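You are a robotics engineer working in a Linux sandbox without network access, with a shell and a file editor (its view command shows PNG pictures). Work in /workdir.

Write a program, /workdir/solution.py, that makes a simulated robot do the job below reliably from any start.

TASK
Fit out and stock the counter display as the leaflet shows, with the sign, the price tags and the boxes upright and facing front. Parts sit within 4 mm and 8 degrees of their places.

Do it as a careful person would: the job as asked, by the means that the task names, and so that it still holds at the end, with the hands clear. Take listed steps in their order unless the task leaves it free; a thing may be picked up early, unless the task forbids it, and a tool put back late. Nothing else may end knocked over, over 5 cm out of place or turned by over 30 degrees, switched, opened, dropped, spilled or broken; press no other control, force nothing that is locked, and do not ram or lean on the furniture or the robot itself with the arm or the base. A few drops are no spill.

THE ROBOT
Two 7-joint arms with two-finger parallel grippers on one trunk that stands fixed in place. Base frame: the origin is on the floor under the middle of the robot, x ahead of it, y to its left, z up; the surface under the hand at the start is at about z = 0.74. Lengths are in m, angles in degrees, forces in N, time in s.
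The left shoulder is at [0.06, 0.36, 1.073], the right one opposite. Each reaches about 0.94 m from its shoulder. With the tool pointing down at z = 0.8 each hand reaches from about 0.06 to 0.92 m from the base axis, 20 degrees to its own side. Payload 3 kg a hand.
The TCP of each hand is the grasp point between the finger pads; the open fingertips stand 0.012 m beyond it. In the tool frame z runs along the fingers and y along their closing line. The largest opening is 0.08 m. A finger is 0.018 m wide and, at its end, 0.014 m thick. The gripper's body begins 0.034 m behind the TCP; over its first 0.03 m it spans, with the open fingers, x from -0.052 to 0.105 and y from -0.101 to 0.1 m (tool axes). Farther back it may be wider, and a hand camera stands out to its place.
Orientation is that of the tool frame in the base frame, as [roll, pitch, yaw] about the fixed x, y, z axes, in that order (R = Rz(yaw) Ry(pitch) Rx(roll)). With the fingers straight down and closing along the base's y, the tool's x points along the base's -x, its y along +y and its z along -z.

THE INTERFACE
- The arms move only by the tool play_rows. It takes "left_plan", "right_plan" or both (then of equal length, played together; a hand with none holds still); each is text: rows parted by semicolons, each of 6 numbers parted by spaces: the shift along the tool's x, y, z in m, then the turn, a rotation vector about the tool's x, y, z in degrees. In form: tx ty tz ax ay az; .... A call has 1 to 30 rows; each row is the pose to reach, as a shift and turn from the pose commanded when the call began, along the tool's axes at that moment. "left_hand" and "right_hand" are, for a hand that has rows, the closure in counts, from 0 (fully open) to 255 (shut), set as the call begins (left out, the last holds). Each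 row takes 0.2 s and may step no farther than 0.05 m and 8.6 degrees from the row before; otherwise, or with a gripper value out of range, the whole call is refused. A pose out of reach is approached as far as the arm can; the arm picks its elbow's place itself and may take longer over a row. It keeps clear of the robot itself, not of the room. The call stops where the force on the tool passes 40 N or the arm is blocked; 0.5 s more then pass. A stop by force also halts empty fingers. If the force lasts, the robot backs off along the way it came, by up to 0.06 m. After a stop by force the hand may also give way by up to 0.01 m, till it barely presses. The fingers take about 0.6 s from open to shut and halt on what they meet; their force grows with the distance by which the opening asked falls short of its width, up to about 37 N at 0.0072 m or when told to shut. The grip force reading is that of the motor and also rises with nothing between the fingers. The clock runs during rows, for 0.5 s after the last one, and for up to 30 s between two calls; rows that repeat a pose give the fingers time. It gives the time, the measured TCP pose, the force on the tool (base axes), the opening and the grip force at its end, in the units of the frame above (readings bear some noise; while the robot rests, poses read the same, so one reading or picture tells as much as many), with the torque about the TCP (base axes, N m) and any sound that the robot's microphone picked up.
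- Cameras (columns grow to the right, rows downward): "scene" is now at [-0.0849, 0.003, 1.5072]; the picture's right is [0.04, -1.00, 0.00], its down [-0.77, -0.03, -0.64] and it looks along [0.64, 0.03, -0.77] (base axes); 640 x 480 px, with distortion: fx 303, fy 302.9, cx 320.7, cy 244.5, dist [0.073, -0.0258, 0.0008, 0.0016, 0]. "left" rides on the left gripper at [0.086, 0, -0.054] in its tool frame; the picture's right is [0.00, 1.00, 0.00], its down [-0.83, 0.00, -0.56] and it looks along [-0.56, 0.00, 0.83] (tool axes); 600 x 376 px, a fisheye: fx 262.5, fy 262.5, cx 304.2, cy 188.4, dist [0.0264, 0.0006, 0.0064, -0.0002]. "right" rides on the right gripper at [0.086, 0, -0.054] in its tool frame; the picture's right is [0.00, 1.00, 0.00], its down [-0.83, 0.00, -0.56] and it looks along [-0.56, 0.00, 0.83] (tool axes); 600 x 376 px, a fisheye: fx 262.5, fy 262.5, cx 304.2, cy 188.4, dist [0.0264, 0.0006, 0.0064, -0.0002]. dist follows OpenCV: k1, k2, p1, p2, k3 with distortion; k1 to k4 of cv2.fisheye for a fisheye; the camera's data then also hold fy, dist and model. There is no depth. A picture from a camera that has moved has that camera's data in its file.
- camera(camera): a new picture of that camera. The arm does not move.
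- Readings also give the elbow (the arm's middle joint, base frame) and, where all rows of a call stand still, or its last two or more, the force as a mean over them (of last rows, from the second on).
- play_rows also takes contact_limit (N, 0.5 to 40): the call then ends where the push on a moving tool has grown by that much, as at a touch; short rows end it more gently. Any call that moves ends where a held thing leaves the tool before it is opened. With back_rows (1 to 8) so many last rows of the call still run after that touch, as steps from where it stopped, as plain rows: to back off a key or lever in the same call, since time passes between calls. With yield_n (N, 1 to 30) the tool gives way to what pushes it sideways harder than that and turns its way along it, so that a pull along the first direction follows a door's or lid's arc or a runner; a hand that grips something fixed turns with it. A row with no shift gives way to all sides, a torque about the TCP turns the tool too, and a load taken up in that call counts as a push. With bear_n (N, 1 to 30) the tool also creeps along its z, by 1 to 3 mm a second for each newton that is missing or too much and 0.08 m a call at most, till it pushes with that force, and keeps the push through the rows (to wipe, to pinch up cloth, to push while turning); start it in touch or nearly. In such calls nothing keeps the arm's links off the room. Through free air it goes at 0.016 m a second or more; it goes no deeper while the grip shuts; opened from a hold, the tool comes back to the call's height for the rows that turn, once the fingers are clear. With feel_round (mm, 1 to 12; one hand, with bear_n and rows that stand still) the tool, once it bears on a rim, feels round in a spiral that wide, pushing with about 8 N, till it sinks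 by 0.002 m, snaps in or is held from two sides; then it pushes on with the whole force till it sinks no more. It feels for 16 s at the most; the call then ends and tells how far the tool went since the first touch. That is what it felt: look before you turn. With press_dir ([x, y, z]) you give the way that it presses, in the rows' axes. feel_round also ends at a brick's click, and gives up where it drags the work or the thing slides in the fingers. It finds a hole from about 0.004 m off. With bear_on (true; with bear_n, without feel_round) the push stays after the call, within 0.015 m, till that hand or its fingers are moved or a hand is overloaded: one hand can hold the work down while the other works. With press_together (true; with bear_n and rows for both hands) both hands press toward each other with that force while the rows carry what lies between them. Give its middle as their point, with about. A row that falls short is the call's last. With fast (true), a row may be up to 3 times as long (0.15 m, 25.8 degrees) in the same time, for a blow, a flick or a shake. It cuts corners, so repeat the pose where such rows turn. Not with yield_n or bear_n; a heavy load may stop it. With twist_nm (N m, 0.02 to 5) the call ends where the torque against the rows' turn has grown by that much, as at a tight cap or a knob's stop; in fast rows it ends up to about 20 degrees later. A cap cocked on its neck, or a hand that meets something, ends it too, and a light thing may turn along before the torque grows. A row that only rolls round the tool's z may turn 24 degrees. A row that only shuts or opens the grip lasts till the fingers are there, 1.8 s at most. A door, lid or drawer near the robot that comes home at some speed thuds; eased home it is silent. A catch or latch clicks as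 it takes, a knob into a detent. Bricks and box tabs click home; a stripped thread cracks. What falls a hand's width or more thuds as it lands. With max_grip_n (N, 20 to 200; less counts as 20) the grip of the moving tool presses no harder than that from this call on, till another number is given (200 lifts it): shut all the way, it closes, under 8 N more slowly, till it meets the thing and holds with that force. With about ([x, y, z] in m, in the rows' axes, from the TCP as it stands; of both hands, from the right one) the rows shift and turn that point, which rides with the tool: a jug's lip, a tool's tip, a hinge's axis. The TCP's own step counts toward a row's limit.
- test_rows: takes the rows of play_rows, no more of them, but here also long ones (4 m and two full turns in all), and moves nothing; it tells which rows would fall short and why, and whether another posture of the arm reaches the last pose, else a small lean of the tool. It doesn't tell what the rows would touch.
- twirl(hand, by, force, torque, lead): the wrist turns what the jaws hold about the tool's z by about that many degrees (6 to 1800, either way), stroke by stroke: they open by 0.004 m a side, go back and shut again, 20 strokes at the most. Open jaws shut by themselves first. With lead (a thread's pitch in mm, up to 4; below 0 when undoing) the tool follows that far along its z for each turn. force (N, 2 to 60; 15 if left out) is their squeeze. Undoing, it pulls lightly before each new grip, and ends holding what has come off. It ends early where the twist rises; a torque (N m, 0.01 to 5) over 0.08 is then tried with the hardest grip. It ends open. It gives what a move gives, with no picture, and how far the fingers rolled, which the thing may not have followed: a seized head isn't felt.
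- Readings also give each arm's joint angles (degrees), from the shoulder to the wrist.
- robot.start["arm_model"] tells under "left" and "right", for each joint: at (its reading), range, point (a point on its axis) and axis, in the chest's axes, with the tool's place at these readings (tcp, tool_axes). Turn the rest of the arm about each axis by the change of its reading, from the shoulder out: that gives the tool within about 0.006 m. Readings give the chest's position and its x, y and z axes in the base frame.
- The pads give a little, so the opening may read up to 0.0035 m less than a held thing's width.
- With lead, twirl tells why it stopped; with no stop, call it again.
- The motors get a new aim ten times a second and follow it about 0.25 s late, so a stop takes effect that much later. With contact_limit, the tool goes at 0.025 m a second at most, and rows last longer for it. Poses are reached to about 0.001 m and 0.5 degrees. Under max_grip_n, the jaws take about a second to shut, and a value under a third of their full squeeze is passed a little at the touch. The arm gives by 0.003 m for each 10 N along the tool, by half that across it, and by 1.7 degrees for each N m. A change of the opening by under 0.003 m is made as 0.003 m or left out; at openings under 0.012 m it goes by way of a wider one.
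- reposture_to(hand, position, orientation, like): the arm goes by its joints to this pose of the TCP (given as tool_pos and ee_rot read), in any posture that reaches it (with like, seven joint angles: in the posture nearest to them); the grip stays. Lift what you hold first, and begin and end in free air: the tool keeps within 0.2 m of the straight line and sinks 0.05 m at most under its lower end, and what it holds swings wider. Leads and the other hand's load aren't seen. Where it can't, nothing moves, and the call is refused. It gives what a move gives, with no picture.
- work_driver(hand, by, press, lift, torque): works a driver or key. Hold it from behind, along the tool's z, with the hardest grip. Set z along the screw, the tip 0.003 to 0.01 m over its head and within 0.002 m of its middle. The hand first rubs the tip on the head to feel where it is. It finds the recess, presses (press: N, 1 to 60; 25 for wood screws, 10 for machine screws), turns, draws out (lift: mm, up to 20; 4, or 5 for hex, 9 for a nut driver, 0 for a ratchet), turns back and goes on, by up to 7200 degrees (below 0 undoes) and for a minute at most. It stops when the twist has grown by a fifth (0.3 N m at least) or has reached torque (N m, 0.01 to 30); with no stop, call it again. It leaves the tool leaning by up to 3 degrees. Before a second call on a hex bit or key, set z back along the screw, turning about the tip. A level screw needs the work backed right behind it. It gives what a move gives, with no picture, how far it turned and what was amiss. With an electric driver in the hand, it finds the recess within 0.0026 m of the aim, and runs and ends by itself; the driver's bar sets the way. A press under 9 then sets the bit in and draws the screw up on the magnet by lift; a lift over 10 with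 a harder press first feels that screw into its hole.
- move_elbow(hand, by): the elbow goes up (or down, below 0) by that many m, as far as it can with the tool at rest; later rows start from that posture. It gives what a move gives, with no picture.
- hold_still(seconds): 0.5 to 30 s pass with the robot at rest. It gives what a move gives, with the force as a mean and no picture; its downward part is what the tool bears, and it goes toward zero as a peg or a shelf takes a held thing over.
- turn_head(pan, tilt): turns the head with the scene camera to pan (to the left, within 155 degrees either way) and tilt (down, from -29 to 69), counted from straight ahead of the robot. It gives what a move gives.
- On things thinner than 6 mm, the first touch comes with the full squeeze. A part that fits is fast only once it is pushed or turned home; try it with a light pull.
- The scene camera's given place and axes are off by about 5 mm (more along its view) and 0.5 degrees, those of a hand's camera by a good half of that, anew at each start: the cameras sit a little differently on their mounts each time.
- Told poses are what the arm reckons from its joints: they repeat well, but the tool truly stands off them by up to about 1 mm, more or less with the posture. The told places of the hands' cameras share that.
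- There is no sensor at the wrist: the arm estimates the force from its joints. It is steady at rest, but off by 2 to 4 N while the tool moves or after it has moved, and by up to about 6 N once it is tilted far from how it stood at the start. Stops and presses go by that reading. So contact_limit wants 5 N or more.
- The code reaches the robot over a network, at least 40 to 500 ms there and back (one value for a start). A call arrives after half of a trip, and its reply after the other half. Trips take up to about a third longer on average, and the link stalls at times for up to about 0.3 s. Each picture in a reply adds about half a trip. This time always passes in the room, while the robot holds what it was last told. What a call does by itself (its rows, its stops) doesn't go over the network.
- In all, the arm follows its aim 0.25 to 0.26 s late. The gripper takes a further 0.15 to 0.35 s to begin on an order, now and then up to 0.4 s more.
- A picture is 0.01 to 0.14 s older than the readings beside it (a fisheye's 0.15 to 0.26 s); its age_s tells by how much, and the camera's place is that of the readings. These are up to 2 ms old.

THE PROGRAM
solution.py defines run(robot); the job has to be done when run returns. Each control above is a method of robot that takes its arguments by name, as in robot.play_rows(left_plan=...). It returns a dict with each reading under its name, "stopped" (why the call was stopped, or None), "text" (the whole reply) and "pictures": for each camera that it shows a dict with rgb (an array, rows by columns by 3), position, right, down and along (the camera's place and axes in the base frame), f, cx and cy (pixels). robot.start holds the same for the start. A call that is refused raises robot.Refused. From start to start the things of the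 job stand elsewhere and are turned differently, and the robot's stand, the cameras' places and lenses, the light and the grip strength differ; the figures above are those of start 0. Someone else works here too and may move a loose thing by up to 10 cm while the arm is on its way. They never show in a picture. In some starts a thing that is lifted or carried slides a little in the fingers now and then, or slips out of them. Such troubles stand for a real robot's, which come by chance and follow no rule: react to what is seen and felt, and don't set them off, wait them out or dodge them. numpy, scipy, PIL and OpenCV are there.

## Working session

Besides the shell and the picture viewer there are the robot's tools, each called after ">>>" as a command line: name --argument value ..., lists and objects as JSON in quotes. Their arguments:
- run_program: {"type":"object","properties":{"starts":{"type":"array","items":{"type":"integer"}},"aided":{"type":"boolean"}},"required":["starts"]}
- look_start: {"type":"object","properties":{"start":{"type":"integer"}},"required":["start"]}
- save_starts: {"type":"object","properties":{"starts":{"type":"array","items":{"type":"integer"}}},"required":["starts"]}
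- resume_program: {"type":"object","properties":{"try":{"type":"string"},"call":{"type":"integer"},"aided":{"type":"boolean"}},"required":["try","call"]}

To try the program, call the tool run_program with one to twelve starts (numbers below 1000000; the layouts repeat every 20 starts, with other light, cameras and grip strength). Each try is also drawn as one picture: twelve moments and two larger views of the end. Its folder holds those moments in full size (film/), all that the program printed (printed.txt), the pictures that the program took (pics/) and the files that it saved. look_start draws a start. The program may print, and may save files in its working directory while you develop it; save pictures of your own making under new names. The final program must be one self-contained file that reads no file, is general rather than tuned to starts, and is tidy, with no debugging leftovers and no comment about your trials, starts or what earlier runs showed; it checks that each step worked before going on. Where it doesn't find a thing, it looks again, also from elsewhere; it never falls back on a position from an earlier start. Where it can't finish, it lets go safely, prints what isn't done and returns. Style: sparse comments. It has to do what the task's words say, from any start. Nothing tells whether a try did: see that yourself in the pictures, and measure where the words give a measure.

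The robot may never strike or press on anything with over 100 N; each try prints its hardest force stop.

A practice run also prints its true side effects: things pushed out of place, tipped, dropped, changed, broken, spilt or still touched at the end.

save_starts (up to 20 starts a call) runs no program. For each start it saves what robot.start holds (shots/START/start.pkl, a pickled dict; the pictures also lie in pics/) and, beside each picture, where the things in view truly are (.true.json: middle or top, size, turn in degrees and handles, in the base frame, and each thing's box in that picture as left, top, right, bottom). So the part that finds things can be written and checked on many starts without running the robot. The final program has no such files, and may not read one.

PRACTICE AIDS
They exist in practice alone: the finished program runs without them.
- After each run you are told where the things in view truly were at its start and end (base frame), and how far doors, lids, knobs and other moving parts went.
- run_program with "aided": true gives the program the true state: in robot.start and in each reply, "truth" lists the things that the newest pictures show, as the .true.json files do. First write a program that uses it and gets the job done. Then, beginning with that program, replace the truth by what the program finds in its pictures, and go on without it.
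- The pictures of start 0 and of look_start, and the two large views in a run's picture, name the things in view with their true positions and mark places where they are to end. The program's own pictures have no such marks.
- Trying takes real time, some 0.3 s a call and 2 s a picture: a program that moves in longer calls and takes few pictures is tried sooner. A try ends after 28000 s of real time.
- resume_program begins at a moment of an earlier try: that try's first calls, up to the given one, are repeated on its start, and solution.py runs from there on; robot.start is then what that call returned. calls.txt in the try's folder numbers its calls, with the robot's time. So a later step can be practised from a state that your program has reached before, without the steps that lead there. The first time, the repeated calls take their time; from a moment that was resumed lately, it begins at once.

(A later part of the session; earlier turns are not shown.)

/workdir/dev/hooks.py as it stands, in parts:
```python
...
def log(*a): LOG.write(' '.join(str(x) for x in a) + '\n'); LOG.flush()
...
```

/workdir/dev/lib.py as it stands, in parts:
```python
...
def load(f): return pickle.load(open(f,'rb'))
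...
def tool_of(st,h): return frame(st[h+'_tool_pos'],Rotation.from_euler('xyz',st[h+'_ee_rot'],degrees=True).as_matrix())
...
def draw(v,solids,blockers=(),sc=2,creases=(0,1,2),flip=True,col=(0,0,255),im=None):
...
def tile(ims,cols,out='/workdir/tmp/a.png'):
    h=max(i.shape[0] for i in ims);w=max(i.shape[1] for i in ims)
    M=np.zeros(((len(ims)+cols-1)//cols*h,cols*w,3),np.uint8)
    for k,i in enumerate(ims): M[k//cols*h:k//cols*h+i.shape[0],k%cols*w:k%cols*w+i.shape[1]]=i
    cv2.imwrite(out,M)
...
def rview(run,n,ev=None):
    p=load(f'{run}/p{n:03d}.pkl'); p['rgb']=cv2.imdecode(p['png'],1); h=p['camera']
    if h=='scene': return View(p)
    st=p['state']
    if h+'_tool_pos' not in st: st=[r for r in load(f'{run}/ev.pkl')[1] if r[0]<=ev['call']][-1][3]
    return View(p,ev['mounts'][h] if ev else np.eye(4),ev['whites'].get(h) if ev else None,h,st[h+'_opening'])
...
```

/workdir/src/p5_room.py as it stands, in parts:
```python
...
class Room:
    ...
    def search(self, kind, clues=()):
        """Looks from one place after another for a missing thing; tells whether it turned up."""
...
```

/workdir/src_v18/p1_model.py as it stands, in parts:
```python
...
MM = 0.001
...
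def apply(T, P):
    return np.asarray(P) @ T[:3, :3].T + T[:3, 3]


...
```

```bash
cd /workdir && cat dev/hooks.py dev/lib.py build.sh tmp/edit.py; cat dev/anom.py; ls; ls tries | tail -30
```

```text
# ================= dev hooks
import pickle, time, traceback
LOG = open('log.txt', 'w'); REC = []; STATE = {'n': 0, 'truth': None, 'pic': None, 'calls': 0}
NAMES = {'sign': 'header sign', 'divider': 'shelf divider', 'box': 'mini cling film box', 'silver roll': 'mini cling film roll', 'red roll': 'snack bag roll'}
def log(*a): LOG.write(' '.join(str(x) for x in a) + '\n'); LOG.flush()
def fmt(v, d=1): return '[' + ' '.join('%.*f' % (d, x) for x in v) + ']'
UN = np.array([MM] * 3 + [DEG] * 3)
def vs_truth(kind, pose):
    name = NAMES.get(kind.name, kind.name.replace(' tag', ' price tag'))
    c = [t for t in STATE['truth'] or [] if t['name'] == name]
    if not c: return ''
    t = min(c, key=lambda t: norm(np.array(t['centre']) - pose[:3, 3])); e = apply(inv(level(pose)), t['centre']) / MM
    if norm(e) > 130: return ''
    return 'true%s y%.0f t%s' % (fmt(e), (t['yaw'] - heading(pose) + 90) % 180 - 90, t['tilt'])
class Spy:
    def __init__(s, r): s.r = r; s.start = r.start; s.Refused = r.Refused; STATE['truth'] = r.start.get('truth')
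    def __getattr__(s, name):
        f = getattr(s.r, name)
        def call(**kw):
            STATE['calls'] += 1
            try: r = f(**kw)
            except s.r.Refused as e: log('REFUSED', name, e); raise
            if r.get('truth'): STATE['truth'] = r['truth']
            if name == 'camera':
                STATE['n'] += 1; p = dict(r['pictures'][kw['camera']]); ok, png = cv2.imencode('.png', p.pop('rgb')); p['png'] = png
                p['state'] = {k: v for k, v in {**(REC[-1][3] if REC else s.start), **r}.items() if k not in ('pictures', 'text', 'arm_model')}; p['camera'] = kw['camera']
                pickle.dump(p, open('p%03d.pkl' % STATE['n'], 'wb'))
            elif name != 'test_rows':
                h = kw.get('hand') or ('left' if 'left_plan' in kw else 'right')
                REC.append((STATE['calls'], name, {k: v for k, v in kw.items()}, {k: v for k, v in r.items() if k != 'pictures'}))
                if name not in ('play_rows', 'turn_head'): log('   #%d' % STATE['calls'], name, h, r.get(h + '_joint angles'))
                if r['stopped'] and 'contact_limit' not in kw: log('   #%d STOP' % STATE['calls'], r['stopped'][:250])
                extra = [l for l in r['text'].split('\n') if 'sound' in l.lower() or 'heard' in l.lower()]
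                if extra: log('   #%d' % STATE['calls'], extra)
            return r
        return call
EV = []
def dev(what, room, *a):
    b = room.body; n = STATE['n']; ev = dict(what=what, pic=n, call=STATE['calls'], mounts=dict(b.mounts), whites=dict(b.whites), display=room.display,
        things=[(t.kind.name, t.pose.copy()) for t in room.things], truth=STATE['truth'])
    for x in a:
        if isinstance(x, Thing): ev['kind'] = x.kind.name; ev['pose'] = x.pose.copy(); ev['index'] = room.things.index(x) if x in room.things else None
        elif isinstance(x, Fit): ev['fit'] = tuple(x)
        elif isinstance(x, np.ndarray) and x.shape == (4, 4): ev['grip'] = x.copy()
    if what == 'measure' and room.on_display(a[1].pose): what = ev['what'] = 'post'
    elif what == 'measure': what = ev['what'] = 'pre'
    EV.append(ev); pre = '  %s p%d #%d' % (what, n, STATE['calls'])
    if what == 'calibrated':
        t = [t for t in STATE['truth'] or [] if t['name'] == 'counter display']
        log(pre, '%.2f' % a[0].support, fmt(a[0].pose[:3, 3] / MM), '%.1f' % heading(a[0].pose), t and (t[0]['centre'], t[0]['yaw']))
    elif what == 'survey': log(pre, len(room.things), '; '.join(t.kind.name[:3] + vs_truth(t.kind, t.pose)[4:-3] for t in room.things))
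    elif what == 'grasp':
        g = a[1]; z = g.grip[:3, 2]; ev['grasp'] = tuple(g._replace(thing=room.things.index(g.thing))); ev['place'] = a[0].name
        log('%s: %s c%.1f s%.0f cam%+d ln%.0f rl%.0f rel%s t=%.0f' % (a[0].name, g.hand[0], g.cost, g.grip[0, 3] / MM, np.sign(g.grip[0, 0]), np.arcsin(z[0]) / DEG, np.arctan2(z[1], -z[2]) / DEG, fmt(offset(room.display @ a[0].pose, g.release)[1:3] / MM, 0), b.reading['t']))
    elif what in ('pre', 'post', 'again', 'near', 'shown', 'hunt'):
        v, t, f = a; log(pre, 'sup%.2f' % f.support, fmt(offset(t.pose, f.pose) / UN), 'e%.2f' % f.ends, vs_truth(t.kind, f.pose), *['th%.0f n%d' % (np.arctan2(f.pose[2, 1], f.pose[2, 2]) / DEG, f.count)] * bool(t.kind.form == 'plate' and (t.toppled or what in ('hunt', 'shown'))))
    elif what in ('gripped', 'watch'):
        v, t, g = a[:3]; h = v.hand; T = b.tool(h) @ inv(g)
        if what == 'gripped': STATE['g0'] = g.copy()
        log(pre, 'op%.1f' % (b.opening(h) / MM), 'F' + fmt(b.reading[h + '_ft_force']), vs_truth(t.kind, T), 'd' + fmt(offset(inv(STATE['g0']), inv(g)) / UN))
    elif what == 'slide': log(pre, 'm%.2f' % a[1], fmt((offset(np.eye(4), a[0]) / UN)[[0, 2, 4]]))
    elif what == 'sight': log(pre, 'sup%.2f/%d' % (a[0].support, a[0].count), fmt((offset(room.display, a[0].pose) / UN)[[0, 1, 2, 5]]))
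    elif what == 'down': log(pre, 'short%.1f' % (a[2] / MM), 'F' + fmt(b.reading[a[0] + '_ft_force']), (b.reading['stopped'] or '')[:30], 'q' + fmt(b.reading[a[0] + '_joint angles'], 0))
    elif what == 'note': log(pre, *[x for x in a if isinstance(x, (str, int, float))])
def final(spy):
    if not STATE['truth']: return
    spy.turn_head(pan=0, tilt=50); spy.camera(camera='scene'); TT = STATE['truth']; D = EV[-1]['display'].copy(); worst = []
    td = [t for t in TT if t['name'] == 'counter display']
    if td: D[:2, 3] = td[0]['centre'][:2]
    for p in leaflet_steps():
        name = NAMES.get(p.kind.name, p.kind.name.replace(' tag', ' price tag')); S = D @ p.pose; c = [t for t in TT if t['name'] == name]
        if p.kind == GREEN: continue
        e = min([apply(inv(S), t['centre']) / MM for t in c] or [np.full(3, 99.)], key=norm); worst.append((norm(e), p.name, fmt(e)))
    worst.sort(reverse=True); log('FINAL', sum(w[0] > 30 for w in worst), 'unseen;', '; '.join('%s %s' % w[1:] for w in [w for w in worst if w[0] < 30][:2]))
_run = run
def run(robot):
    t0 = time.time()
    try: spy = Spy(robot); _run(spy); final(spy)
    except Exception: log(traceback.format_exc()); print(traceback.format_exc()[-600:])
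    pickle.dump((EV, REC), open('ev.pkl', 'wb')); log('real %.0f s cpu %.0f' % (time.time() - t0, time.process_time()))
import sys,pickle,glob,time
for f in sorted(glob.glob('/workdir/src/p*.py')): exec(compile(open(f).read(),f,'exec'))
np.set_printoptions(precision=2,suppress=True,linewidth=170)
def load(f): return pickle.load(open(f,'rb'))
def tpose(t): return shift(*t['centre'])@turn('z',t['yaw'])
def tool_of(st,h): return frame(st[h+'_tool_pos'],Rotation.from_euler('xyz',st[h+'_ee_rot'],degrees=True).as_matrix())
def hand_of(name): return 'right' if name in('red','green','dr0','dr1','dr2','rackr') else 'left'
def dview(n,name,mounts=None):
    p=load(f'/workdir/data/{n}/{name}.pkl')
    if name=='scene': return View(p)
    h=hand_of(name); return View(p,mounts[h] if mounts else np.eye(4),None,h,p['state'][h+'_opening'])
KN={'header sign':SIGN,'shelf divider':DIVIDER,'mini cling film box':BOX,'mini cling film roll':SILVER,'snack bag roll':RED,**{c+' price tag':k for c,k in TAGS.items()}}
def truth(n): return load(f'/workdir/data/{n}/start.pkl')['truth']
def tdisp(TT):
    t=[t for t in TT if t['name']=='counter display'][0]; T=tpose(t); T[2,3]=TABLE; return T
def draw(v,solids,blockers=(),sc=2,creases=(0,1,2),flip=True,col=(0,0,255),im=None):
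    if im is None:
        im=(np.clip(v.rgb*(0.6+0.4*v.usable[...,None])*190,0,255)).astype(np.uint8)[:,:,::-1]
        im=cv2.resize(im,None,fx=sc,fy=sc,interpolation=cv2.INTER_CUBIC)
    for s in solids:
        P=outline(s,v.eye,creases)[0]
        if len(P):
            for u in (v.project(P[~hidden(P,v.eye,blockers)])+0.5)*sc-0.5:
                if abs(u).max()<5000: cv2.circle(im,(int(round(u[0])),int(round(u[1]))),1,col,-1)
    return np.ascontiguousarray(im[::-1,::-1]) if flip and v.fisheye else im
def tile(ims,cols,out='/workdir/tmp/a.png'):
    h=max(i.shape[0] for i in ims);w=max(i.shape[1] for i in ims)
    M=np.zeros(((len(ims)+cols-1)//cols*h,cols*w,3),np.uint8)
    for k,i in enumerate(ims): M[k//cols*h:k//cols*h+i.shape[0],k%cols*w:k%cols*w+i.shape[1]]=i
    cv2.imwrite(out,M)
def crop(v,solids,P,w=60,h=40,sc=5,more=()):
    im=draw(v,solids,sc=sc,flip=False); im=draw(v,more,sc=sc,flip=False,col=(0,255,0),im=im); u=v.project(np.array([P]))[0]*sc
    im=np.pad(im,((900,900),(900,900),(0,0))); x,y=int(u[0])+900,int(u[1])+900
    return np.ascontiguousarray(im[y-h*sc:y+h*sc,x-w*sc:x+w*sc][::-1,::-1])
def rview(run,n,ev=None):
    p=load(f'{run}/p{n:03d}.pkl'); p['rgb']=cv2.imdecode(p['png'],1); h=p['camera']
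    if h=='scene': return View(p)
    st=p['state']
    if h+'_tool_pos' not in st: st=[r for r in load(f'{run}/ev.pkl')[1] if r[0]<=ev['call']][-1][3]
    return View(p,ev['mounts'][h] if ev else np.eye(4),ev['whites'].get(h) if ev else None,h,st[h+'_opening'])
KINDS={k.name:k for k in [DIVIDER,SIGN,BOX,GREEN,RED,SILVER,*TAGS.values()]}
def evs(run): return load(f'{run}/ev.pkl')[0]
NAMES = {'sign': 'header sign', 'divider': 'shelf divider', 'box': 'mini cling film box', 'silver roll': 'mini cling film roll', 'red roll': 'snack bag roll'}
def true_of(e,pose,lim=0.02):
    name=NAMES.get(e['kind'],e['kind'].replace(' tag',' price tag'))
    c=[t for t in e['truth'] or [] if t['name']==name and norm(np.array(t['centre'])-pose[:3,3])<lim]
    return c[0] if c else None
def world(e,skip=True):
    ths=[Thing(KINDS[k],p) for i,(k,p) in enumerate(e['things']) if not(skip and i==e.get('index'))]
    return placed(e['display'],DISPLAY)+[t.solid for t in ths]
RUNS=sorted(glob.glob('/workdir/runs/01[01]_*'))
import os
def rawview(run,n,mounts,whites,R,call):
    p=load(f"{run}/p{n:03d}.pkl"); p['rgb']=cv2.imdecode(p['png'],1); h=p['camera']; st=p['state']
    if h=='scene': return View(p)
    if h+'_tool_pos' not in st: st=[r for r in R if r[0]<=call][-1][3]
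    v=View(p,mounts[h],whites.get(h),h,st[h+'_opening']); v.reading=tool_of(st,h); return v
def recal(run,E,R):
    if not os.path.exists(run+'/recal.pkl'):
        e=E[0]; vs=[rawview(run,n,{h:np.eye(4) for h in HANDS},e['whites'],R,3) for n in range(2,8)]
        f,m=calibrate(vs,e['fit'][0],[Thing(KINDS[k],p).solid for k,p in e['things']]); pickle.dump((f.pose,m),open(run+'/recal.pkl','wb'))
    return load(run+'/recal.pkl')
def each(whats,form=None,runs=None):
    for run in runs or RUNS:
        E,R=load(run+'/ev.pkl'); old=run.split('/')[-1]<'012'
        if old: disp,mounts=recal(run,E,R)
        for e in E:
            if e['what'] in whats and (form is None or KINDS[e['kind']].form in form):
                if old: e['mounts'],e['display']=mounts,disp
                e['run']=run; e['R']=R; e['E']=E
                yield e,rawview(run,e['pic'],e['mounts'],e['whites'],R,e['call'])
#!/bin/sh
# build.sh dev|final
cd /workdir
if [ "$1" = final ]; then cat src/p*.py | grep -v '#DEV' > solution.py; else cat src/p*.py dev/hooks.py > solution.py; fi
python3 -m py_compile solution.py && rm -rf __pycache__; wc -l solution.py
def sub(f, a, b):
    s = open(f).read()
    assert s.count(a) == 1, (f, a, s.count(a))
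    open(f, 'w').write(s.replace(a, b))
def between(f, a, b, new):
    s = open(f).read()
    i = s.index(a); j = s.index(b, i) if b else len(s)
    open(f, 'w').write(s[:i] + new + s[j:])
P1,P2,P3,P4,P5,P6=['/workdir/src/'+n for n in 'p1_model.py p2_vision.py p3_plan.py p4_body.py p5_room.py p6_job.py'.split()]
import sys,re,glob
import numpy as np
last=''
def vec(s): return np.array([float(x) for x in s.split()])
for run in sorted(sum([glob.glob('/workdir/runs/'+a) for a in sys.argv[1:]],[])):
    print('==',run.split('/')[-1]); head=cur=''
    for l in open(run+'/log.txt'):
        l=l.rstrip(); bad=False
        if not l.startswith(' '):
            if re.match(r'[a-z ,]+: [lr] c',l): head=cur=l; continue
            bad=True
        if 'reposture' in l or 'hold_still' in l or ' STOP ' in l and 'held thing' in l or 'SETBACK stopped' in l or l.startswith('real'): continue
        w=l.split()[0] if l.split() else ''
        m=re.search(r'true\[([^\]]*)\] y(\S+) t(\S+)',l)
        if m and w in('pre','post','gripped','watch'):
            e=vec(m.group(1))
            if norm:=np.linalg.norm(e):
                if 'roll' in cur: bad|= (abs(e[0])>4 or abs(e[1])>3 or abs(e[2])>3) and norm<25
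                else: bad|=abs(e).max()>2.9 or abs(float(m.group(2)))>2 or (float(m.group(3))>2 and w!='watch')
        if w in('pre','post'):
            m=re.search(r'sup(\S+) \[([^\]]*)\]',l); e=vec(m.group(2))
            bad|=float(m.group(1))<0.5 or abs(e[:3]).max()>(5 if w=='pre' else 4) or abs(e[3:]).max()>2.5
        if w in('shown',): bad=True
        if w=='again':
            m=re.search(r'sup(\S+) \[([^\]]*)\]',l); e=vec(m.group(2)); bad|=float(m.group(1))<0.55 or abs(e[:3]).max()>4.5 or abs(e[3:]).max()>2.5
        if w=='near':
            m=re.search(r'sup(\S+) \[([^\]]*)\] e(\S+)',l); e=vec(m.group(2)); bad|=float(m.group(1))<0.42 or float(m.group(3))<0.3 or np.linalg.norm(e[:3])>4
        if w=='slide':
            m=re.search(r' m(\S+) \[([^\]]*)\]',l); bad|=abs(vec(m.group(2))).max()>3 and float(m.group(1))>0.6
        if w=='watch': bad|=abs(vec(re.search(r' d\[([^\]]*)\]',l).group(1))).max()>3.5
        if w=='sight': bad|=float(re.search(r'sup([\d.]+)',l).group(1))<0.4
        if w=='down': bad|=float(re.search(r'short(\S+)',l).group(1))>4.5
        if w in('note',) or 'STOP' in l or 'REFUSED' in l or w.startswith('#'): bad=True
        if bad:
            if head: print(head); head=''
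            l=l.replace('; the commanded pose is now the measured one','')
            if l[l.find('#'):]!=last[last.find('#'):]: print(l[:150])
            last=l
build.sh
data
dev
pics
runs
shots
solution.py
src
src_v12
src_v15
src_v16
src_v17
src_v18
start0
tmpls: cannot access 'tries': No such file or directory
```

```bash
cd /workdir; ls runs | tail -30; ls runs/029_105*; grep -n "silver roll, back" -A14 runs/029_105*/log.txt | cut -c1-200
```

```text
024_start93
024_start94
024_start98
024_start99
025_start1
025_start10
025_start14
025_start18
025_start3
025_start7
026_start1
026_start18
026_start3
027_start1
027_start18
028_start14
028_start3
028_start7
029_start100
029_start101
029_start102
029_start103
029_start104
029_start105
029_start106
029_start107
029_start108
029_start109
029_start110
029_start111ls: cannot access 'runs/029_105*': No such file or directory
grep: runs/029_105*/log.txt: No such file or directory
```

```bash
cd /workdir && cat tmp/t52.py; cat tmp/t40.py; python3 tmp/t40.py '029_*'
```

```text
exec(open('/workdir/dev/lib.py').read())
# when do placed boxes / the display move
for run in sorted(glob.glob('runs/02[49]_*')):
    E,R=load(run+'/ev.pkl'); D=E[-1]['display']; seats=[p for p in leaflet_steps() if p.kind==BOX]; last={}; place=''; out=[]; d0=None
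    for e in E:
        if e['what']=='grasp': place=e['place']
        for t in e['truth'] or []:
            if t['name']=='counter display':
                if d0 is not None and t['centre']!=d0: out.append('D%s@%s/%s'%(((np.array(t['centre'])-d0)/MM).round()[:2].astype(int),place,e['what']))
                d0=t['centre']
            if t['name']!='mini cling film box': continue
            for s in seats:
                d=apply(inv(D@s.pose),t['centre'])/MM
                if norm(d)<12 and place!=s.name:
                    if s.name in last and norm(d-last[s.name])>1.6: out.append('%s %s->%s @%s/%s#%d'%(s.name,last[s.name][:2].round(1),d[:2].round(1),place,e['what'],e['call']))
                    last[s.name]=d
                elif norm(d)<12 and e['what'] in('post','again'): last[s.name]=d
    print(run[5:],'; '.join(out))
exec(open('/workdir/dev/lib.py').read())
import collections
S=collections.defaultdict(list)
for run in sorted(sum([glob.glob('runs/'+a) for a in sys.argv[1:]],[])):
    E,R=load(run+'/ev.pkl')
    if 'Stopping' in open(run+'/printed.txt').read(): continue
    TTs=[e['truth'] for e in E if e['truth']]+[r[3].get('truth') for r in R[-3:] if r[3].get('truth')]
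    D=E[-1]['display'].copy(); td=[t for t in TTs[-1] if t['name']=='counter display']
    if td: D[:2,3]=td[0]['centre'][:2]
    for p in leaflet_steps():
        if p.kind==GREEN: continue
        name=NAMES.get(p.kind.name,p.kind.name.replace(' tag',' price tag')); G=D@p.pose
        for TT in TTs[::-1]:
            c=[apply(inv(G),t['centre'])/MM for t in TT if t['name']==name]; c=[e for e in c if norm(e)<15]
            if c: S[p.name].append((c[0],run[-2:])); break
for k,v in S.items():
    e=np.array([x[0] for x in v]); n=norm(e,axis=1); o=np.argsort(-n)[:3]
    print('%-20s n%2d mean%s sd%s'%(k,len(e),e.mean(0).round(1),e.std(0).round(1)),' '.join('%s:%.1f'%(v[i][1],n[i]) for i in o))
upper divider        n10 mean[-0.1 -0.3  0.7] sd[0.5 0.6 0.1] 05:1.6 07:1.3 06:1.2
lower divider        n10 mean[-0.4 -0.3  0.3] sd[0.5 0.3 0.1] 10:1.2 05:1.2 11:1.2
sign                 n10 mean[ 1.1 -0.3  1.1] sd[0.5 0.2 0.1] 07:2.3 05:2.1 01:2.0
yellow tag           n10 mean[-0.5 -0.5  0.1] sd[0.4 0.4 0.1] 08:1.4 06:1.1 10:1.1
green tag            n10 mean[-0.2 -0.7  0.1] sd[0.6 0.3 0.1] 01:1.4 08:1.3 04:1.1
white tag            n10 mean[-0.4 -0.5 -0.7] sd[0.5 0.5 0.1] 09:1.7 01:1.5 08:1.4
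red tag              n10 mean[-0.1 -0.6 -0.7] sd[0.7 0.5 0.1] 11:1.7 04:1.5 07:1.5
box, back            n10 mean[ 0.4 -0.4  0.2] sd[1.5 0.8 0.1] 05:3.3 06:2.6 04:2.4
box, front           n10 mean[-0.4 -0.4  0.2] sd[1.1 1.2 0.1] 06:3.3 07:2.9 10:1.7
top box, back        n10 mean[-0.1 -0.2  0.2] sd[1.  1.1 0.1] 06:2.6 11:2.1 10:2.1
top box, front       n10 mean[-0.5  0.7  0.2] sd[1.4 2.4 0.1] 05:7.9 06:2.9 09:2.0
red roll, back       n 8 mean[0.7 0.5 0.3] sd[0.5 0.4 0.1] 05:1.6 04:1.2 02:1.2
silver roll, back    n10 mean[-0.8  0.8  0.3] sd[1.6 0.5 0.1] 05:3.7 10:3.6 02:2.0
silver roll, front   n10 mean[-0.5 -1.   0.3] sd[0.9 0.5 0.1] 06:3.3 10:1.7 05:1.5
silver roll, top     n10 mean[-0.2 -0.3 -0.3] sd[1.5 0.5 0.5] 06:3.2 11:2.2 07:1.8
red roll, front      n 2 mean[-0.3 -1.3  0.4] sd[0.2 0.2 0. ] 11:1.6 08:1.3
```

```bash
cd /workdir && ls runs/029_start105 | head; grep -n "^silver roll, back" -B16 -A22 runs/029_start105/log.txt | cut -c1-200; sed -n '/^box, back/,/^green roll, back/p' runs/029_start100/log.txt | cut -c1-170 | head -70
```

```text
calls.txt
ev.pkl
film
film.png
log.txt
p001.pkl
p002.pkl
p003.pkl
p004.pkl
p005.pkl
192-  watch p105 #519 op42.7 F[1.5 0.7 -3.6] true[-1.4 0.5 0.1] y-0 t47 d[0.0 -0.0 0.0 -0.0 -0.0 0.0]
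193-  sight p105 #519 sup0.59/510 [-2.1 1.3 -0.4 0.0]
194-  down p105 #523 short0.6 F[2.5 1.4 -3.3]  q[16 48 35 104 -83 41 -164]
195-   #527 reposture_to left [38.9, 21.2, 2.8, 107.6, -1.4, 51.0, -179.1]
196-  post p106 #529 sup0.91 [-0.1 0.2 0.1 -0.0 0.1 -0.2] e1.00 true[1.3 -0.4 0.2] y0 t61
197-red roll, front: r c3.3 s49 cam+1 ln-0 rl10 rel[-7 7] t=1077
198-  pre p107 #534 sup0.96 [-1.8 0.7 -0.2 -0.0 -0.1 -0.1] e1.00 
199-  near p108 #540 sup0.82 [-0.0 0.2 -0.2 0.0 0.0 0.1] e0.89 
200-  gripped p109 #546 op42.6 F[-0.7 -0.3 1.0]  d[0.0 0.0 0.0 -0.0 -0.0 -0.0]
201-  slide p110 #548 m0.91 [0.0 0.0 0.0]
202-  watch p110 #548 op42.6 F[-0.9 -0.4 -1.1]  d[0.0 0.0 0.0 -0.0 -0.0 -0.0]
203-  slide p111 #550 m0.88 [0.0 0.0 0.0]
204-  watch p111 #550 op42.6 F[0.0 -0.7 1.0] true[1.4 69.2 -85.7] y-0 t61 d[0.0 0.0 0.0 -0.0 -0.0 -0.0]
205-  sight p111 #550 sup0.64/419 [-1.5 -0.3 -0.3 -0.1]
206-  down p111 #554 short0.6 F[-1.1 -0.4 0.6]  q[28 20 0 144 -34 7 -28]
207-  post p112 #559 sup0.82 [-0.4 0.2 -0.1 -0.0 -0.1 -0.5] e1.00 true[1.1 61.7 0.5] y1 t61
208:silver roll, back: l c9.6 s-68 cam-1 ln-1 rl33 rel[-9 10] t=1145
209-   #563 reposture_to left [1.3, -4.4, -7.7, 144.4, -2.6, 54.5, -184.4]
210-  pre p113 #564 sup0.84 [-2.2 1.6 0.0 -0.0 0.1 -0.0] e0.32 true[0.0 0.1 0.2] y-0 t75
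211-  again p114 #566 sup0.89 [-2.8 1.6 0.1 -0.0 0.0 -0.0] e0.54 true[0.6 0.1 0.1] y-0 t75
212-  near p115 #572 sup0.93 [0.5 0.3 -0.0 0.0 0.0 0.1] e0.50 true[0.1 -0.3 0.2] y-0 t75
213-  gripped p116 #576 op45.6 F[-0.1 0.7 -2.2] true[0.7 -1.1 0.2] y-0 t75 d[-0.0 0.0 0.0 0.0 -0.0 0.0]
214-  slide p117 #578 m0.47 [-3.7 -1.5 17.3]
215-  watch p117 #578 op45.9 F[0.0 0.4 -4.9] true[8.3 0.2 -29.7] y-0 t76 d[-0.0 0.0 0.0 0.0 -0.0 0.0]
216-  slide p118 #581 m0.50 [-0.7 -10.0 2.8]
217-  watch p118 #581 op45.6 F[0.2 1.3 -3.3] true[4.9 -13.7 -22.3] y11 t110 d[-0.0 0.0 0.0 0.0 -0.0 0.0]
218-  sight p118 #581 sup0.65/554 [-0.0 2.0 0.1 0.1]
219-  down p118 #585 short4.3 F[2.9 0.7 -4.6] stopped in row 22 (left hand): q[-114 -39 130 152 -23 -33 -37]
220-   #589 reposture_to left [21.7, -4.4, 3.5, 144.5, 0.6, 40.1, -66.0]
221-  post p119 #591 sup0.88 [-3.4 0.3 0.2 0.0 -0.2 -0.1] e0.85 true[-0.5 -0.5 0.2] y0 t92
222-  again p120 #593 sup0.91 [-3.4 -0.1 0.7 0.0 0.1 -0.0] e0.86 true[-0.4 -0.1 -0.4] y0 t92
223-  note p120 #593 MISPLACED [-3.4 -0.1 0.7 0.0 0.1 -0.0]
224-  post p121 #595 sup0.86 [0.1 0.6 -0.0 0.0 -0.0 0.1] e0.71 true[-0.5 -0.7 -0.4] y0 t92
225-  note p121 #595 SETBACK no hand can take it there
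226-  post p122 #597 sup0.90 [-0.1 0.3 0.0 0.0 -0.0 0.0] e0.71 true[-0.4 -1.0 -0.4] y0 t92
227-  note p122 #597 MISPLACED [-3.4 0.8 0.7 0.0 0.0 0.1]
228-  post p123 #599 sup0.88 [0.0 0.0 -0.0 0.0 -0.0 0.0] e0.68 true[-0.5 -1.0 -0.3] y0 t92
229-  note p123 #599 SETBACK no hand can take it there
230-  post p124 #601 sup0.91 [0.0 -0.2 -0.0 -0.0 -0.0 0.0] e0.73 true[-0.5 -0.8 -0.3] y0 t92
box, back: l c3.1 s-38 cam-1 ln0 rl0 rel[0 0] t=562
  pre p56 #288 sup0.91 [0.2 -0.1 -0.2 0.0 0.1 -0.2] e0.98 true[-1.3 -0.4 -0.1] y0 t0
  near p57 #291 sup0.97 [-0.1 -0.2 -0.1 0.0 -0.0 0.3] e0.89 true[-1.2 -0.1 0.0] y-0 t0
  gripped p58 #297 op44.9 F[1.0 1.4 -0.5] true[-1.4 -0.4 -0.0] y0 t0 d[0.0 0.0 -0.0 -0.0 -0.0 -0.0]
  slide p59 #299 m0.98 [0.0 0.0 0.0]
  watch p59 #299 op44.9 F[-1.1 1.3 -2.0] true[-0.7 -0.0 0.4] y0 t0 d[0.0 0.0 -0.0 -0.0 -0.0 -0.0]
  slide p60 #302 m0.97 [-0.1 0.0 -0.0]
  watch p60 #302 op44.9 F[-0.5 2.2 0.6] true[-1.3 -0.8 0.2] y0 t0 d[0.0 0.0 -0.0 -0.0 -0.0 -0.0]
  sight p60 #302 sup0.54/365 [-0.1 2.3 -0.3 -0.3]
  down p60 #306 short5.7 F[-0.3 2.2 1.8] stopped in row 21 (left hand): q[-1 25 31 123 -22 38 47]
   #310 reposture_to left [35.0, 23.2, 0.6, 98.3, -0.3, 58.5, 37.4]
  post p61 #312 sup0.99 [-0.2 2.0 0.2 -0.0 -0.5 -0.2] e0.95 true[-1.0 -1.7 0.0] y-0 t0
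box, front: l c4.1 s-34 cam-1 ln0 rl0 rel[0 22] t=620
  pre p62 #314 sup0.95 [0.4 -0.5 -0.0 0.0 -0.1 -0.1] e1.00 true[-0.3 -0.1 -0.3] y-1 t0
  near p63 #320 sup0.95 [0.3 -0.2 -0.1 0.0 0.0 -0.1] e0.97 true[-0.5 0.1 -0.2] y-0 t0
  gripped p64 #326 op44.9 F[0.5 0.3 0.9] true[-0.2 -0.6 -0.2] y-1 t0 d[0.0 -0.0 0.0 0.0 -0.0 -0.0]
  slide p65 #328 m0.97 [0.0 0.0 0.0]
  watch p65 #328 op44.9 F[0.9 1.4 -2.2] true[-0.7 -0.4 -0.2] y-1 t0 d[0.0 -0.0 0.0 0.0 -0.0 -0.0]
  slide p66 #331 m0.95 [-0.1 0.0 -0.0]
  watch p66 #331 op44.9 F[-1.5 1.2 -1.3] true[-1.6 -0.4 0.5] y-1 t0 d[0.0 -0.0 0.0 0.0 -0.0 -0.0]
  sight p66 #331 sup0.50/325 [0.6 0.9 -0.1 -0.3]
  down p66 #335 short0.5 F[-1.4 0.4 0.5]  q[30 24 5 116 -4 40 39]
  post p67 #340 sup0.36 [1.1 0.6 0.2 -0.0 -0.3 2.4] e0.57 true[-1.9 1.2 3.1] y-3 t6
  again p68 #342 sup0.86 [0.1 3.0 3.1 -5.7 -0.2 -0.0] e0.97 true[-1.0 -1.2 0.1] y-1 t6
  note p68 #342 MISPLACED [0.1 3.0 3.1 -5.7 -0.2 -0.0]
  post p69 #344 sup0.92 [0.0 0.0 0.1 -0.0 -0.1 -0.1] e0.97 true[-1.0 -1.3 0.0] y-1 t6
  note p69 #344 SETBACK no hand can take it there
  post p70 #346 sup0.92 [0.0 0.0 0.0 -0.0 -0.0 -0.0] e0.95 true[-1.0 -1.3 -0.0] y-1 t6
  note p70 #346 MISPLACED [0.1 3.1 3.3 -5.7 -0.3 -0.1]
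  post p71 #348 sup0.97 [-0.3 -0.3 0.0 0.0 0.0 -0.0] e0.97 true[-0.7 -1.1 -0.1] y-0 t6
  note p71 #348 SETBACK no hand can take it there
  post p72 #350 sup0.94 [0.3 -0.1 0.1 -0.0 -0.0 0.0] e0.97 true[-1.1 -1.0 -0.1] y-0 t6
  note p72 #350 MISPLACED [0.1 2.8 3.4 -5.7 -0.3 -0.1]
  post p73 #352 sup0.94 [-0.3 -0.1 0.0 -0.0 -0.0 -0.0] e0.95 true[-0.7 -0.9 -0.2] y-0 t6
  note p73 #352 SETBACK no hand can take it there
  post p74 #354 sup0.92 [0.4 0.1 0.0 -0.0 0.1 0.0] e0.95 true[-1.1 -1.1 -0.2] y-0 t6
  note p74 #354 MISPLACED [0.2 2.8 3.5 -5.7 -0.3 -0.1]
  post p75 #356 sup0.92 [-0.2 0.1 0.0 0.0 0.0 0.0] e0.97 true[-0.9 -1.2 -0.2] y-0 t6
  note p75 #356 SETBACK no hand can take it there
  post p76 #358 sup0.93 [0.1 -0.0 0.0 -0.0 -0.1 -0.0] e0.97 true[-1.0 -1.1 -0.2] y-0 t6
  note p76 #358 MISPLACED [0.1 2.9 3.5 -5.7 -0.4 -0.1]
  post p77 #360 sup0.94 [-0.1 -0.2 -0.0 -0.0 0.1 0.0] e0.95 true[-0.9 -0.9 -0.2] y-1 t6
  note p77 #360 SETBACK no hand can take it there
  post p78 #362 sup0.94 [-0.0 0.1 0.0 -0.0 0.0 0.0] e0.97 true[-0.9 -1.0 -0.2] y-1 t6
  note p78 #362 MISPLACED [-0.0 2.7 3.5 -5.7 -0.3 -0.0]
  post p79 #364 sup0.93 [0.0 0.1 0.0 -0.0 -0.0 0.0] e0.95 true[-0.9 -1.1 -0.3] y-1 t6
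  note p79 #364 SETBACK no hand can take it there
  post p80 #366 sup0.94 [-0.2 -0.1 0.0 -0.0 0.0 -0.0] e0.95 true[-0.8 -1.0 -0.3] y-1 t6
  note p80 #366 MISPLACED [-0.1 2.7 3.6 -5.7 -0.3 -0.1]
  post p81 #368 sup0.94 [0.0 0.0 0.0 0.0 -0.0 -0.0] e0.97 true[-0.8 -1.0 -0.3] y-1 t6
  note p81 #368 SETBACK no hand can take it there
   #371 reposture_to left [-45.9, -35.1, 0.7, 140.4, 0.5, 74.7, -45.4]
FINAL 8 unseen; box, front [1.7 1.0 3.3]; sign [2.0 -0.3 1.2]
real 1016 s cpu 198
```

```bash
cd /workdir && cat > tmp/t60.py <<'EOF'
exec(open('/workdir/dev/lib.py').read())
run='runs/029_start105'
E,R=load(run+'/ev.pkl')
D=E[-1]['display']
for r in R:
    if 572<=r[0]<=586:
        st=r[3]; T=tool_of(st,'left') if 'left_tool_pos' in st else None
        print(r[0],r[1],len(r[2].get('left_plan','').split(';')),(apply(inv(D),T[:3,3])/MM).round(),st.get('left_joint angles'),(apply(inv(D),st['left_elbow'])/MM).round(),st['left_ft_force'],(st['stopped'] or '')[:60])
for e in E:
    if 572<=e['call']<=591:
        print(e['what'],e['call'],[((apply(inv(D),t['centre'])/MM).round(),t['yaw'],t['tilt']) for t in e['truth'] if t['name']=='mini cling film box' and t['centre'][2]>0.88])
ims=[]
for e in E:
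    if e['pic'] in(116,117,118) and e['what'] in('gripped','watch'):
        v=rview(run,e['pic'],e); ims.append(draw(v,[],sc=1))
tile(ims,2)
EOF
python3 tmp/t60.py
```

```text
573 play_rows 14 [-353. -103.   32.] [-2.1, 20.2, -3.3, 150.0, 5.3, 8.9, -190.3] [-311. -338.  601.] [-0.1, 1.9, -1.4] 
574 play_rows 3 [-354. -103.   32.] [-1.6, 20.2, -3.8, 150.3, 5.0, 8.3, -189.9] [-310. -338.  601.] [0.1, 0.7, -2.1] 
575 play_rows 6 [-354. -103.   32.] [-1.6, 20.2, -3.8, 150.3, 4.9, 8.3, -189.9] [-310. -338.  601.] [-0.1, 0.7, -2.2] 
577 play_rows 11 [-354. -104.  111.] [0.0, 5.0, -6.5, 152.8, -0.1, 21.0, -186.2] [-306. -415.  641.] [0.0, 0.4, -4.9] 
579 play_rows 13 [-288.  -52.  262.] [-10.4, -14.4, 13.4, 152.1, -21.7, 23.4, -104.9] [-276. -521.  659.] [-0.2, 1.9, -5.6] 
580 play_rows 12 [-181.  -54.  140.] [-99.3, -26.6, 109.9, 154.6, -37.9, -22.3, -31.2] [-145. -417.  603.] [0.2, 1.3, -3.3] 
582 play_rows 3 [-180.  -54.  141.] [-98.5, -26.4, 109.3, 154.6, -37.7, -21.6, -31.0] [-146. -419.  605.] [1.6, 1.0, -5.5] 
583 play_rows 3 [-181.  -54.  141.] [-99.1, -26.2, 109.8, 154.6, -37.8, -21.9, -30.9] [-147. -417.  604.] [1.9, 1.6, -4.7] 
584 play_rows 3 [-181.  -55.  141.] [-99.1, -26.2, 109.6, 154.7, -38.2, -22.0, -31.3] [-147. -417.  604.] [1.8, 0.9, -5.8] 
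585 play_rows 22 [-181.  -54.   65.] [-114.5, -39.4, 130.0, 151.8, -22.7, -32.9, -37.3] [-104. -361.  543.] [2.9, 0.7, -4.6] stopped in row 22 (left hand): the force on the tool changed
586 play_rows 6 [-181.  -54.   68.] [-114.3, -38.8, 129.7, 152.0, -22.9, -32.7, -37.4] [-106. -363.  546.] [4.5, 0.2, 0.3] 
near 572 [(array([-112.,   44.,  152.]), -91.0, 0), (array([-113.,  106.,  152.]), -91.0, 0)]
gripped 576 [(array([-112.,   44.,  152.]), -91.0, 0), (array([-113.,  106.,  152.]), -91.0, 0)]
slide 578 [(array([-112.,   44.,  152.]), -91.0, 0), (array([-113.,  106.,  152.]), -91.0, 0)]
watch 578 [(array([-112.,   44.,  152.]), -91.0, 0), (array([-113.,  106.,  152.]), -91.0, 0)]
slide 581 [(array([-110.,   53.,  152.]), -86.0, 0), (array([-113.,  106.,  152.]), -91.0, 0)]
watch 581 [(array([-110.,   53.,  152.]), -86.0, 0), (array([-113.,  106.,  152.]), -91.0, 0)]
sight 581 [(array([-110.,   53.,  152.]), -86.0, 0), (array([-113.,  106.,  152.]), -91.0, 0)]
down 585 [(array([-110.,   53.,  152.]), -86.0, 0), (array([-113.,  106.,  152.]), -91.0, 0)]
open 586 [(array([-110.,   53.,  152.]), -86.0, 0), (array([-113.,  106.,  152.]), -91.0, 0)]
post 591 [(array([-110.,   53.,  152.]), -86.0, 0), (array([-113.,  106.,  152.]), -91.0, 0)]
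```

View /workdir/tmp/a.png

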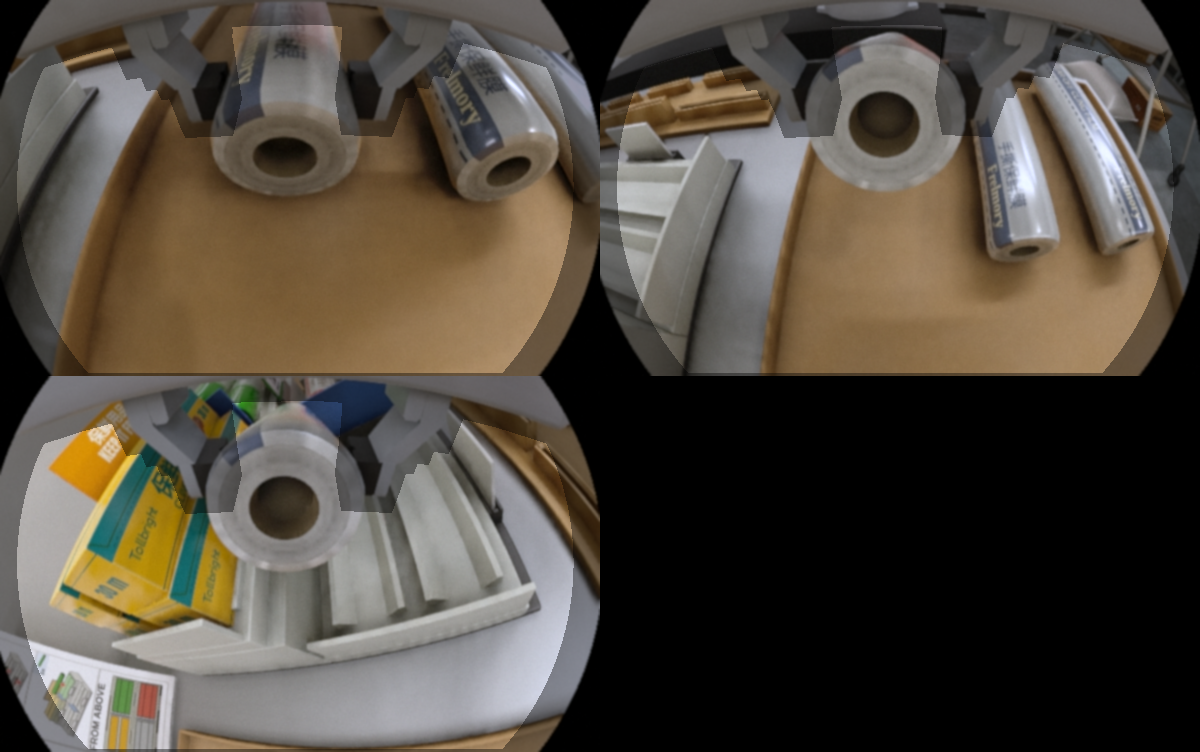

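```bash
cd /workdir && cat > tmp/t61.py <<'EOF'
import re,glob,numpy as np,collections
rows=[]
for run in sorted(glob.glob('runs/02[0-9]_*')+glob.glob('runs/01[7-9]_*')):
    try: L=open(run+'/log.txt').read().split('\n')
    except: continue
    cur=None
    for l in L:
        m=re.match(r'([a-z ,]+): ([lr]) c(\S+) s(\S+) cam(\S+) ln(\S+) rl(\S+)',l)
        if m: cur=dict(run=run[5:],name=m[1],s=float(m[4]),c=float(m[3]),ln=float(m[6]),rl=float(m[7]),w=[],sl=[]); rows.append(cur); continue
        if cur is None: continue
        m=re.search(r'watch .*true\[([^\]]*)\] y(\S+) t(\S+) d\[([^\]]*)\]',l)
        if m: cur['w'].append((np.array(m[1].split(),float),np.array(m[4].split(),float)))
        m=re.search(r'slide .* m(\S+) \[([^\]]*)\]',l)
        if m: cur['sl'].append((float(m[1]),np.array(m[2].split(),float)))
for kind in ('silver','red roll','green roll','box'):
    rs=[r for r in rows if kind in r['name'] and r['sl']]
    print(kind,len(rs))
    for lo,hi in((0,20),(20,35),(35,45),(45,55),(55,65),(65,90)):
        q=[r for r in rs if lo<=abs(r['s'])<hi]
        bad=[r for r in q if any(m<0.6 or abs(d[2])>4 for m,d in r['sl'])]
        print('  ',lo,hi,len(q),len(bad),[(r['run'][4:].replace('start',''),int(r['s']),[(m,d[2]) for m,d in r['sl']][:2]) for r in bad][:5])
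EOF
python3 tmp/t61.py | cut -c1-420
```

```text
silver 63
   0 20 0 0 []
   20 35 21 1 [('92', -26, [(0.97, np.float64(0.0)), (0.77, np.float64(7.1))])]
   35 45 0 0 []
   45 55 18 0 []
   55 65 6 0 []
   65 90 18 2 [('86', -75, [(0.98, np.float64(0.0)), (0.73, np.float64(5.0))]), ('105', -68, [(0.47, np.float64(17.3)), (0.5, np.float64(2.8))])]
red roll 63
   0 20 0 0 []
   20 35 18 1 [('86', 24, [(0.81, np.float64(3.8)), (0.69, np.float64(4.3))])]
   35 45 0 0 []
   45 55 19 0 []
   55 65 2 0 []
   65 90 24 2 [('86', 71, [(0.96, np.float64(-0.1)), (0.73, np.float64(6.2))]), ('92', 72, [(0.98, np.float64(0.0)), (0.66, np.float64(5.8))])]
green roll 65
   0 20 0 0 []
   20 35 5 2 [('90', 33, [(0.95, np.float64(0.0)), (0.5, np.float64(-0.6))]), ('91', 33, [(0.96, np.float64(0.0)), (0.59, np.float64(-0.2))])]
   35 45 24 3 [('86', 35, [(0.92, np.float64(0.1)), (0.47, np.float64(-0.8))]), ('91', 39, [(0.77, np.float64(0.1)), (0.54, np.float64(-0.0))]), ('94', 39, [(0.82, np.float64(0.1)), (0.58, np.float64(0.0))])]
   45 55 22 3 [('86', 49, [(0.89, np.float64(0.0)), (0.63, np.float64(4.4))]), ('99', 47, [(0.78, np.float64(0.0)), (0.59, np.float64(-0.1))]), ('102', 47, [(0.83, np.float64(0.0)), (0.43, np.float64(0.2))])]
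   55 65 2 0 []
   65 90 12 7 [('84', 79, [(0.5, np.float64(2.5)), (0.37, np.float64(6.9))]), ('92', 71, [(0.63, np.float64(-0.1)), (0.52, np.float64(0.2))]), ('94', 87, [(0.41, np.float64(-0.1)), (0.43, np.float64(-0.9))]), ('104', 80, [(0.68, np.float64(-0.5)), (0.54, np.float64(0.0))]), ('107', -68, [(0.55, np.float64(-0.1)), (0.6, np.float64(0.0))])]
box 86
   0 20 0 0 []
   20 35 51 0 []
   35 45 18 0 []
   45 55 4 0 []
   55 65 0 0 []
   65 90 13 0 []
```

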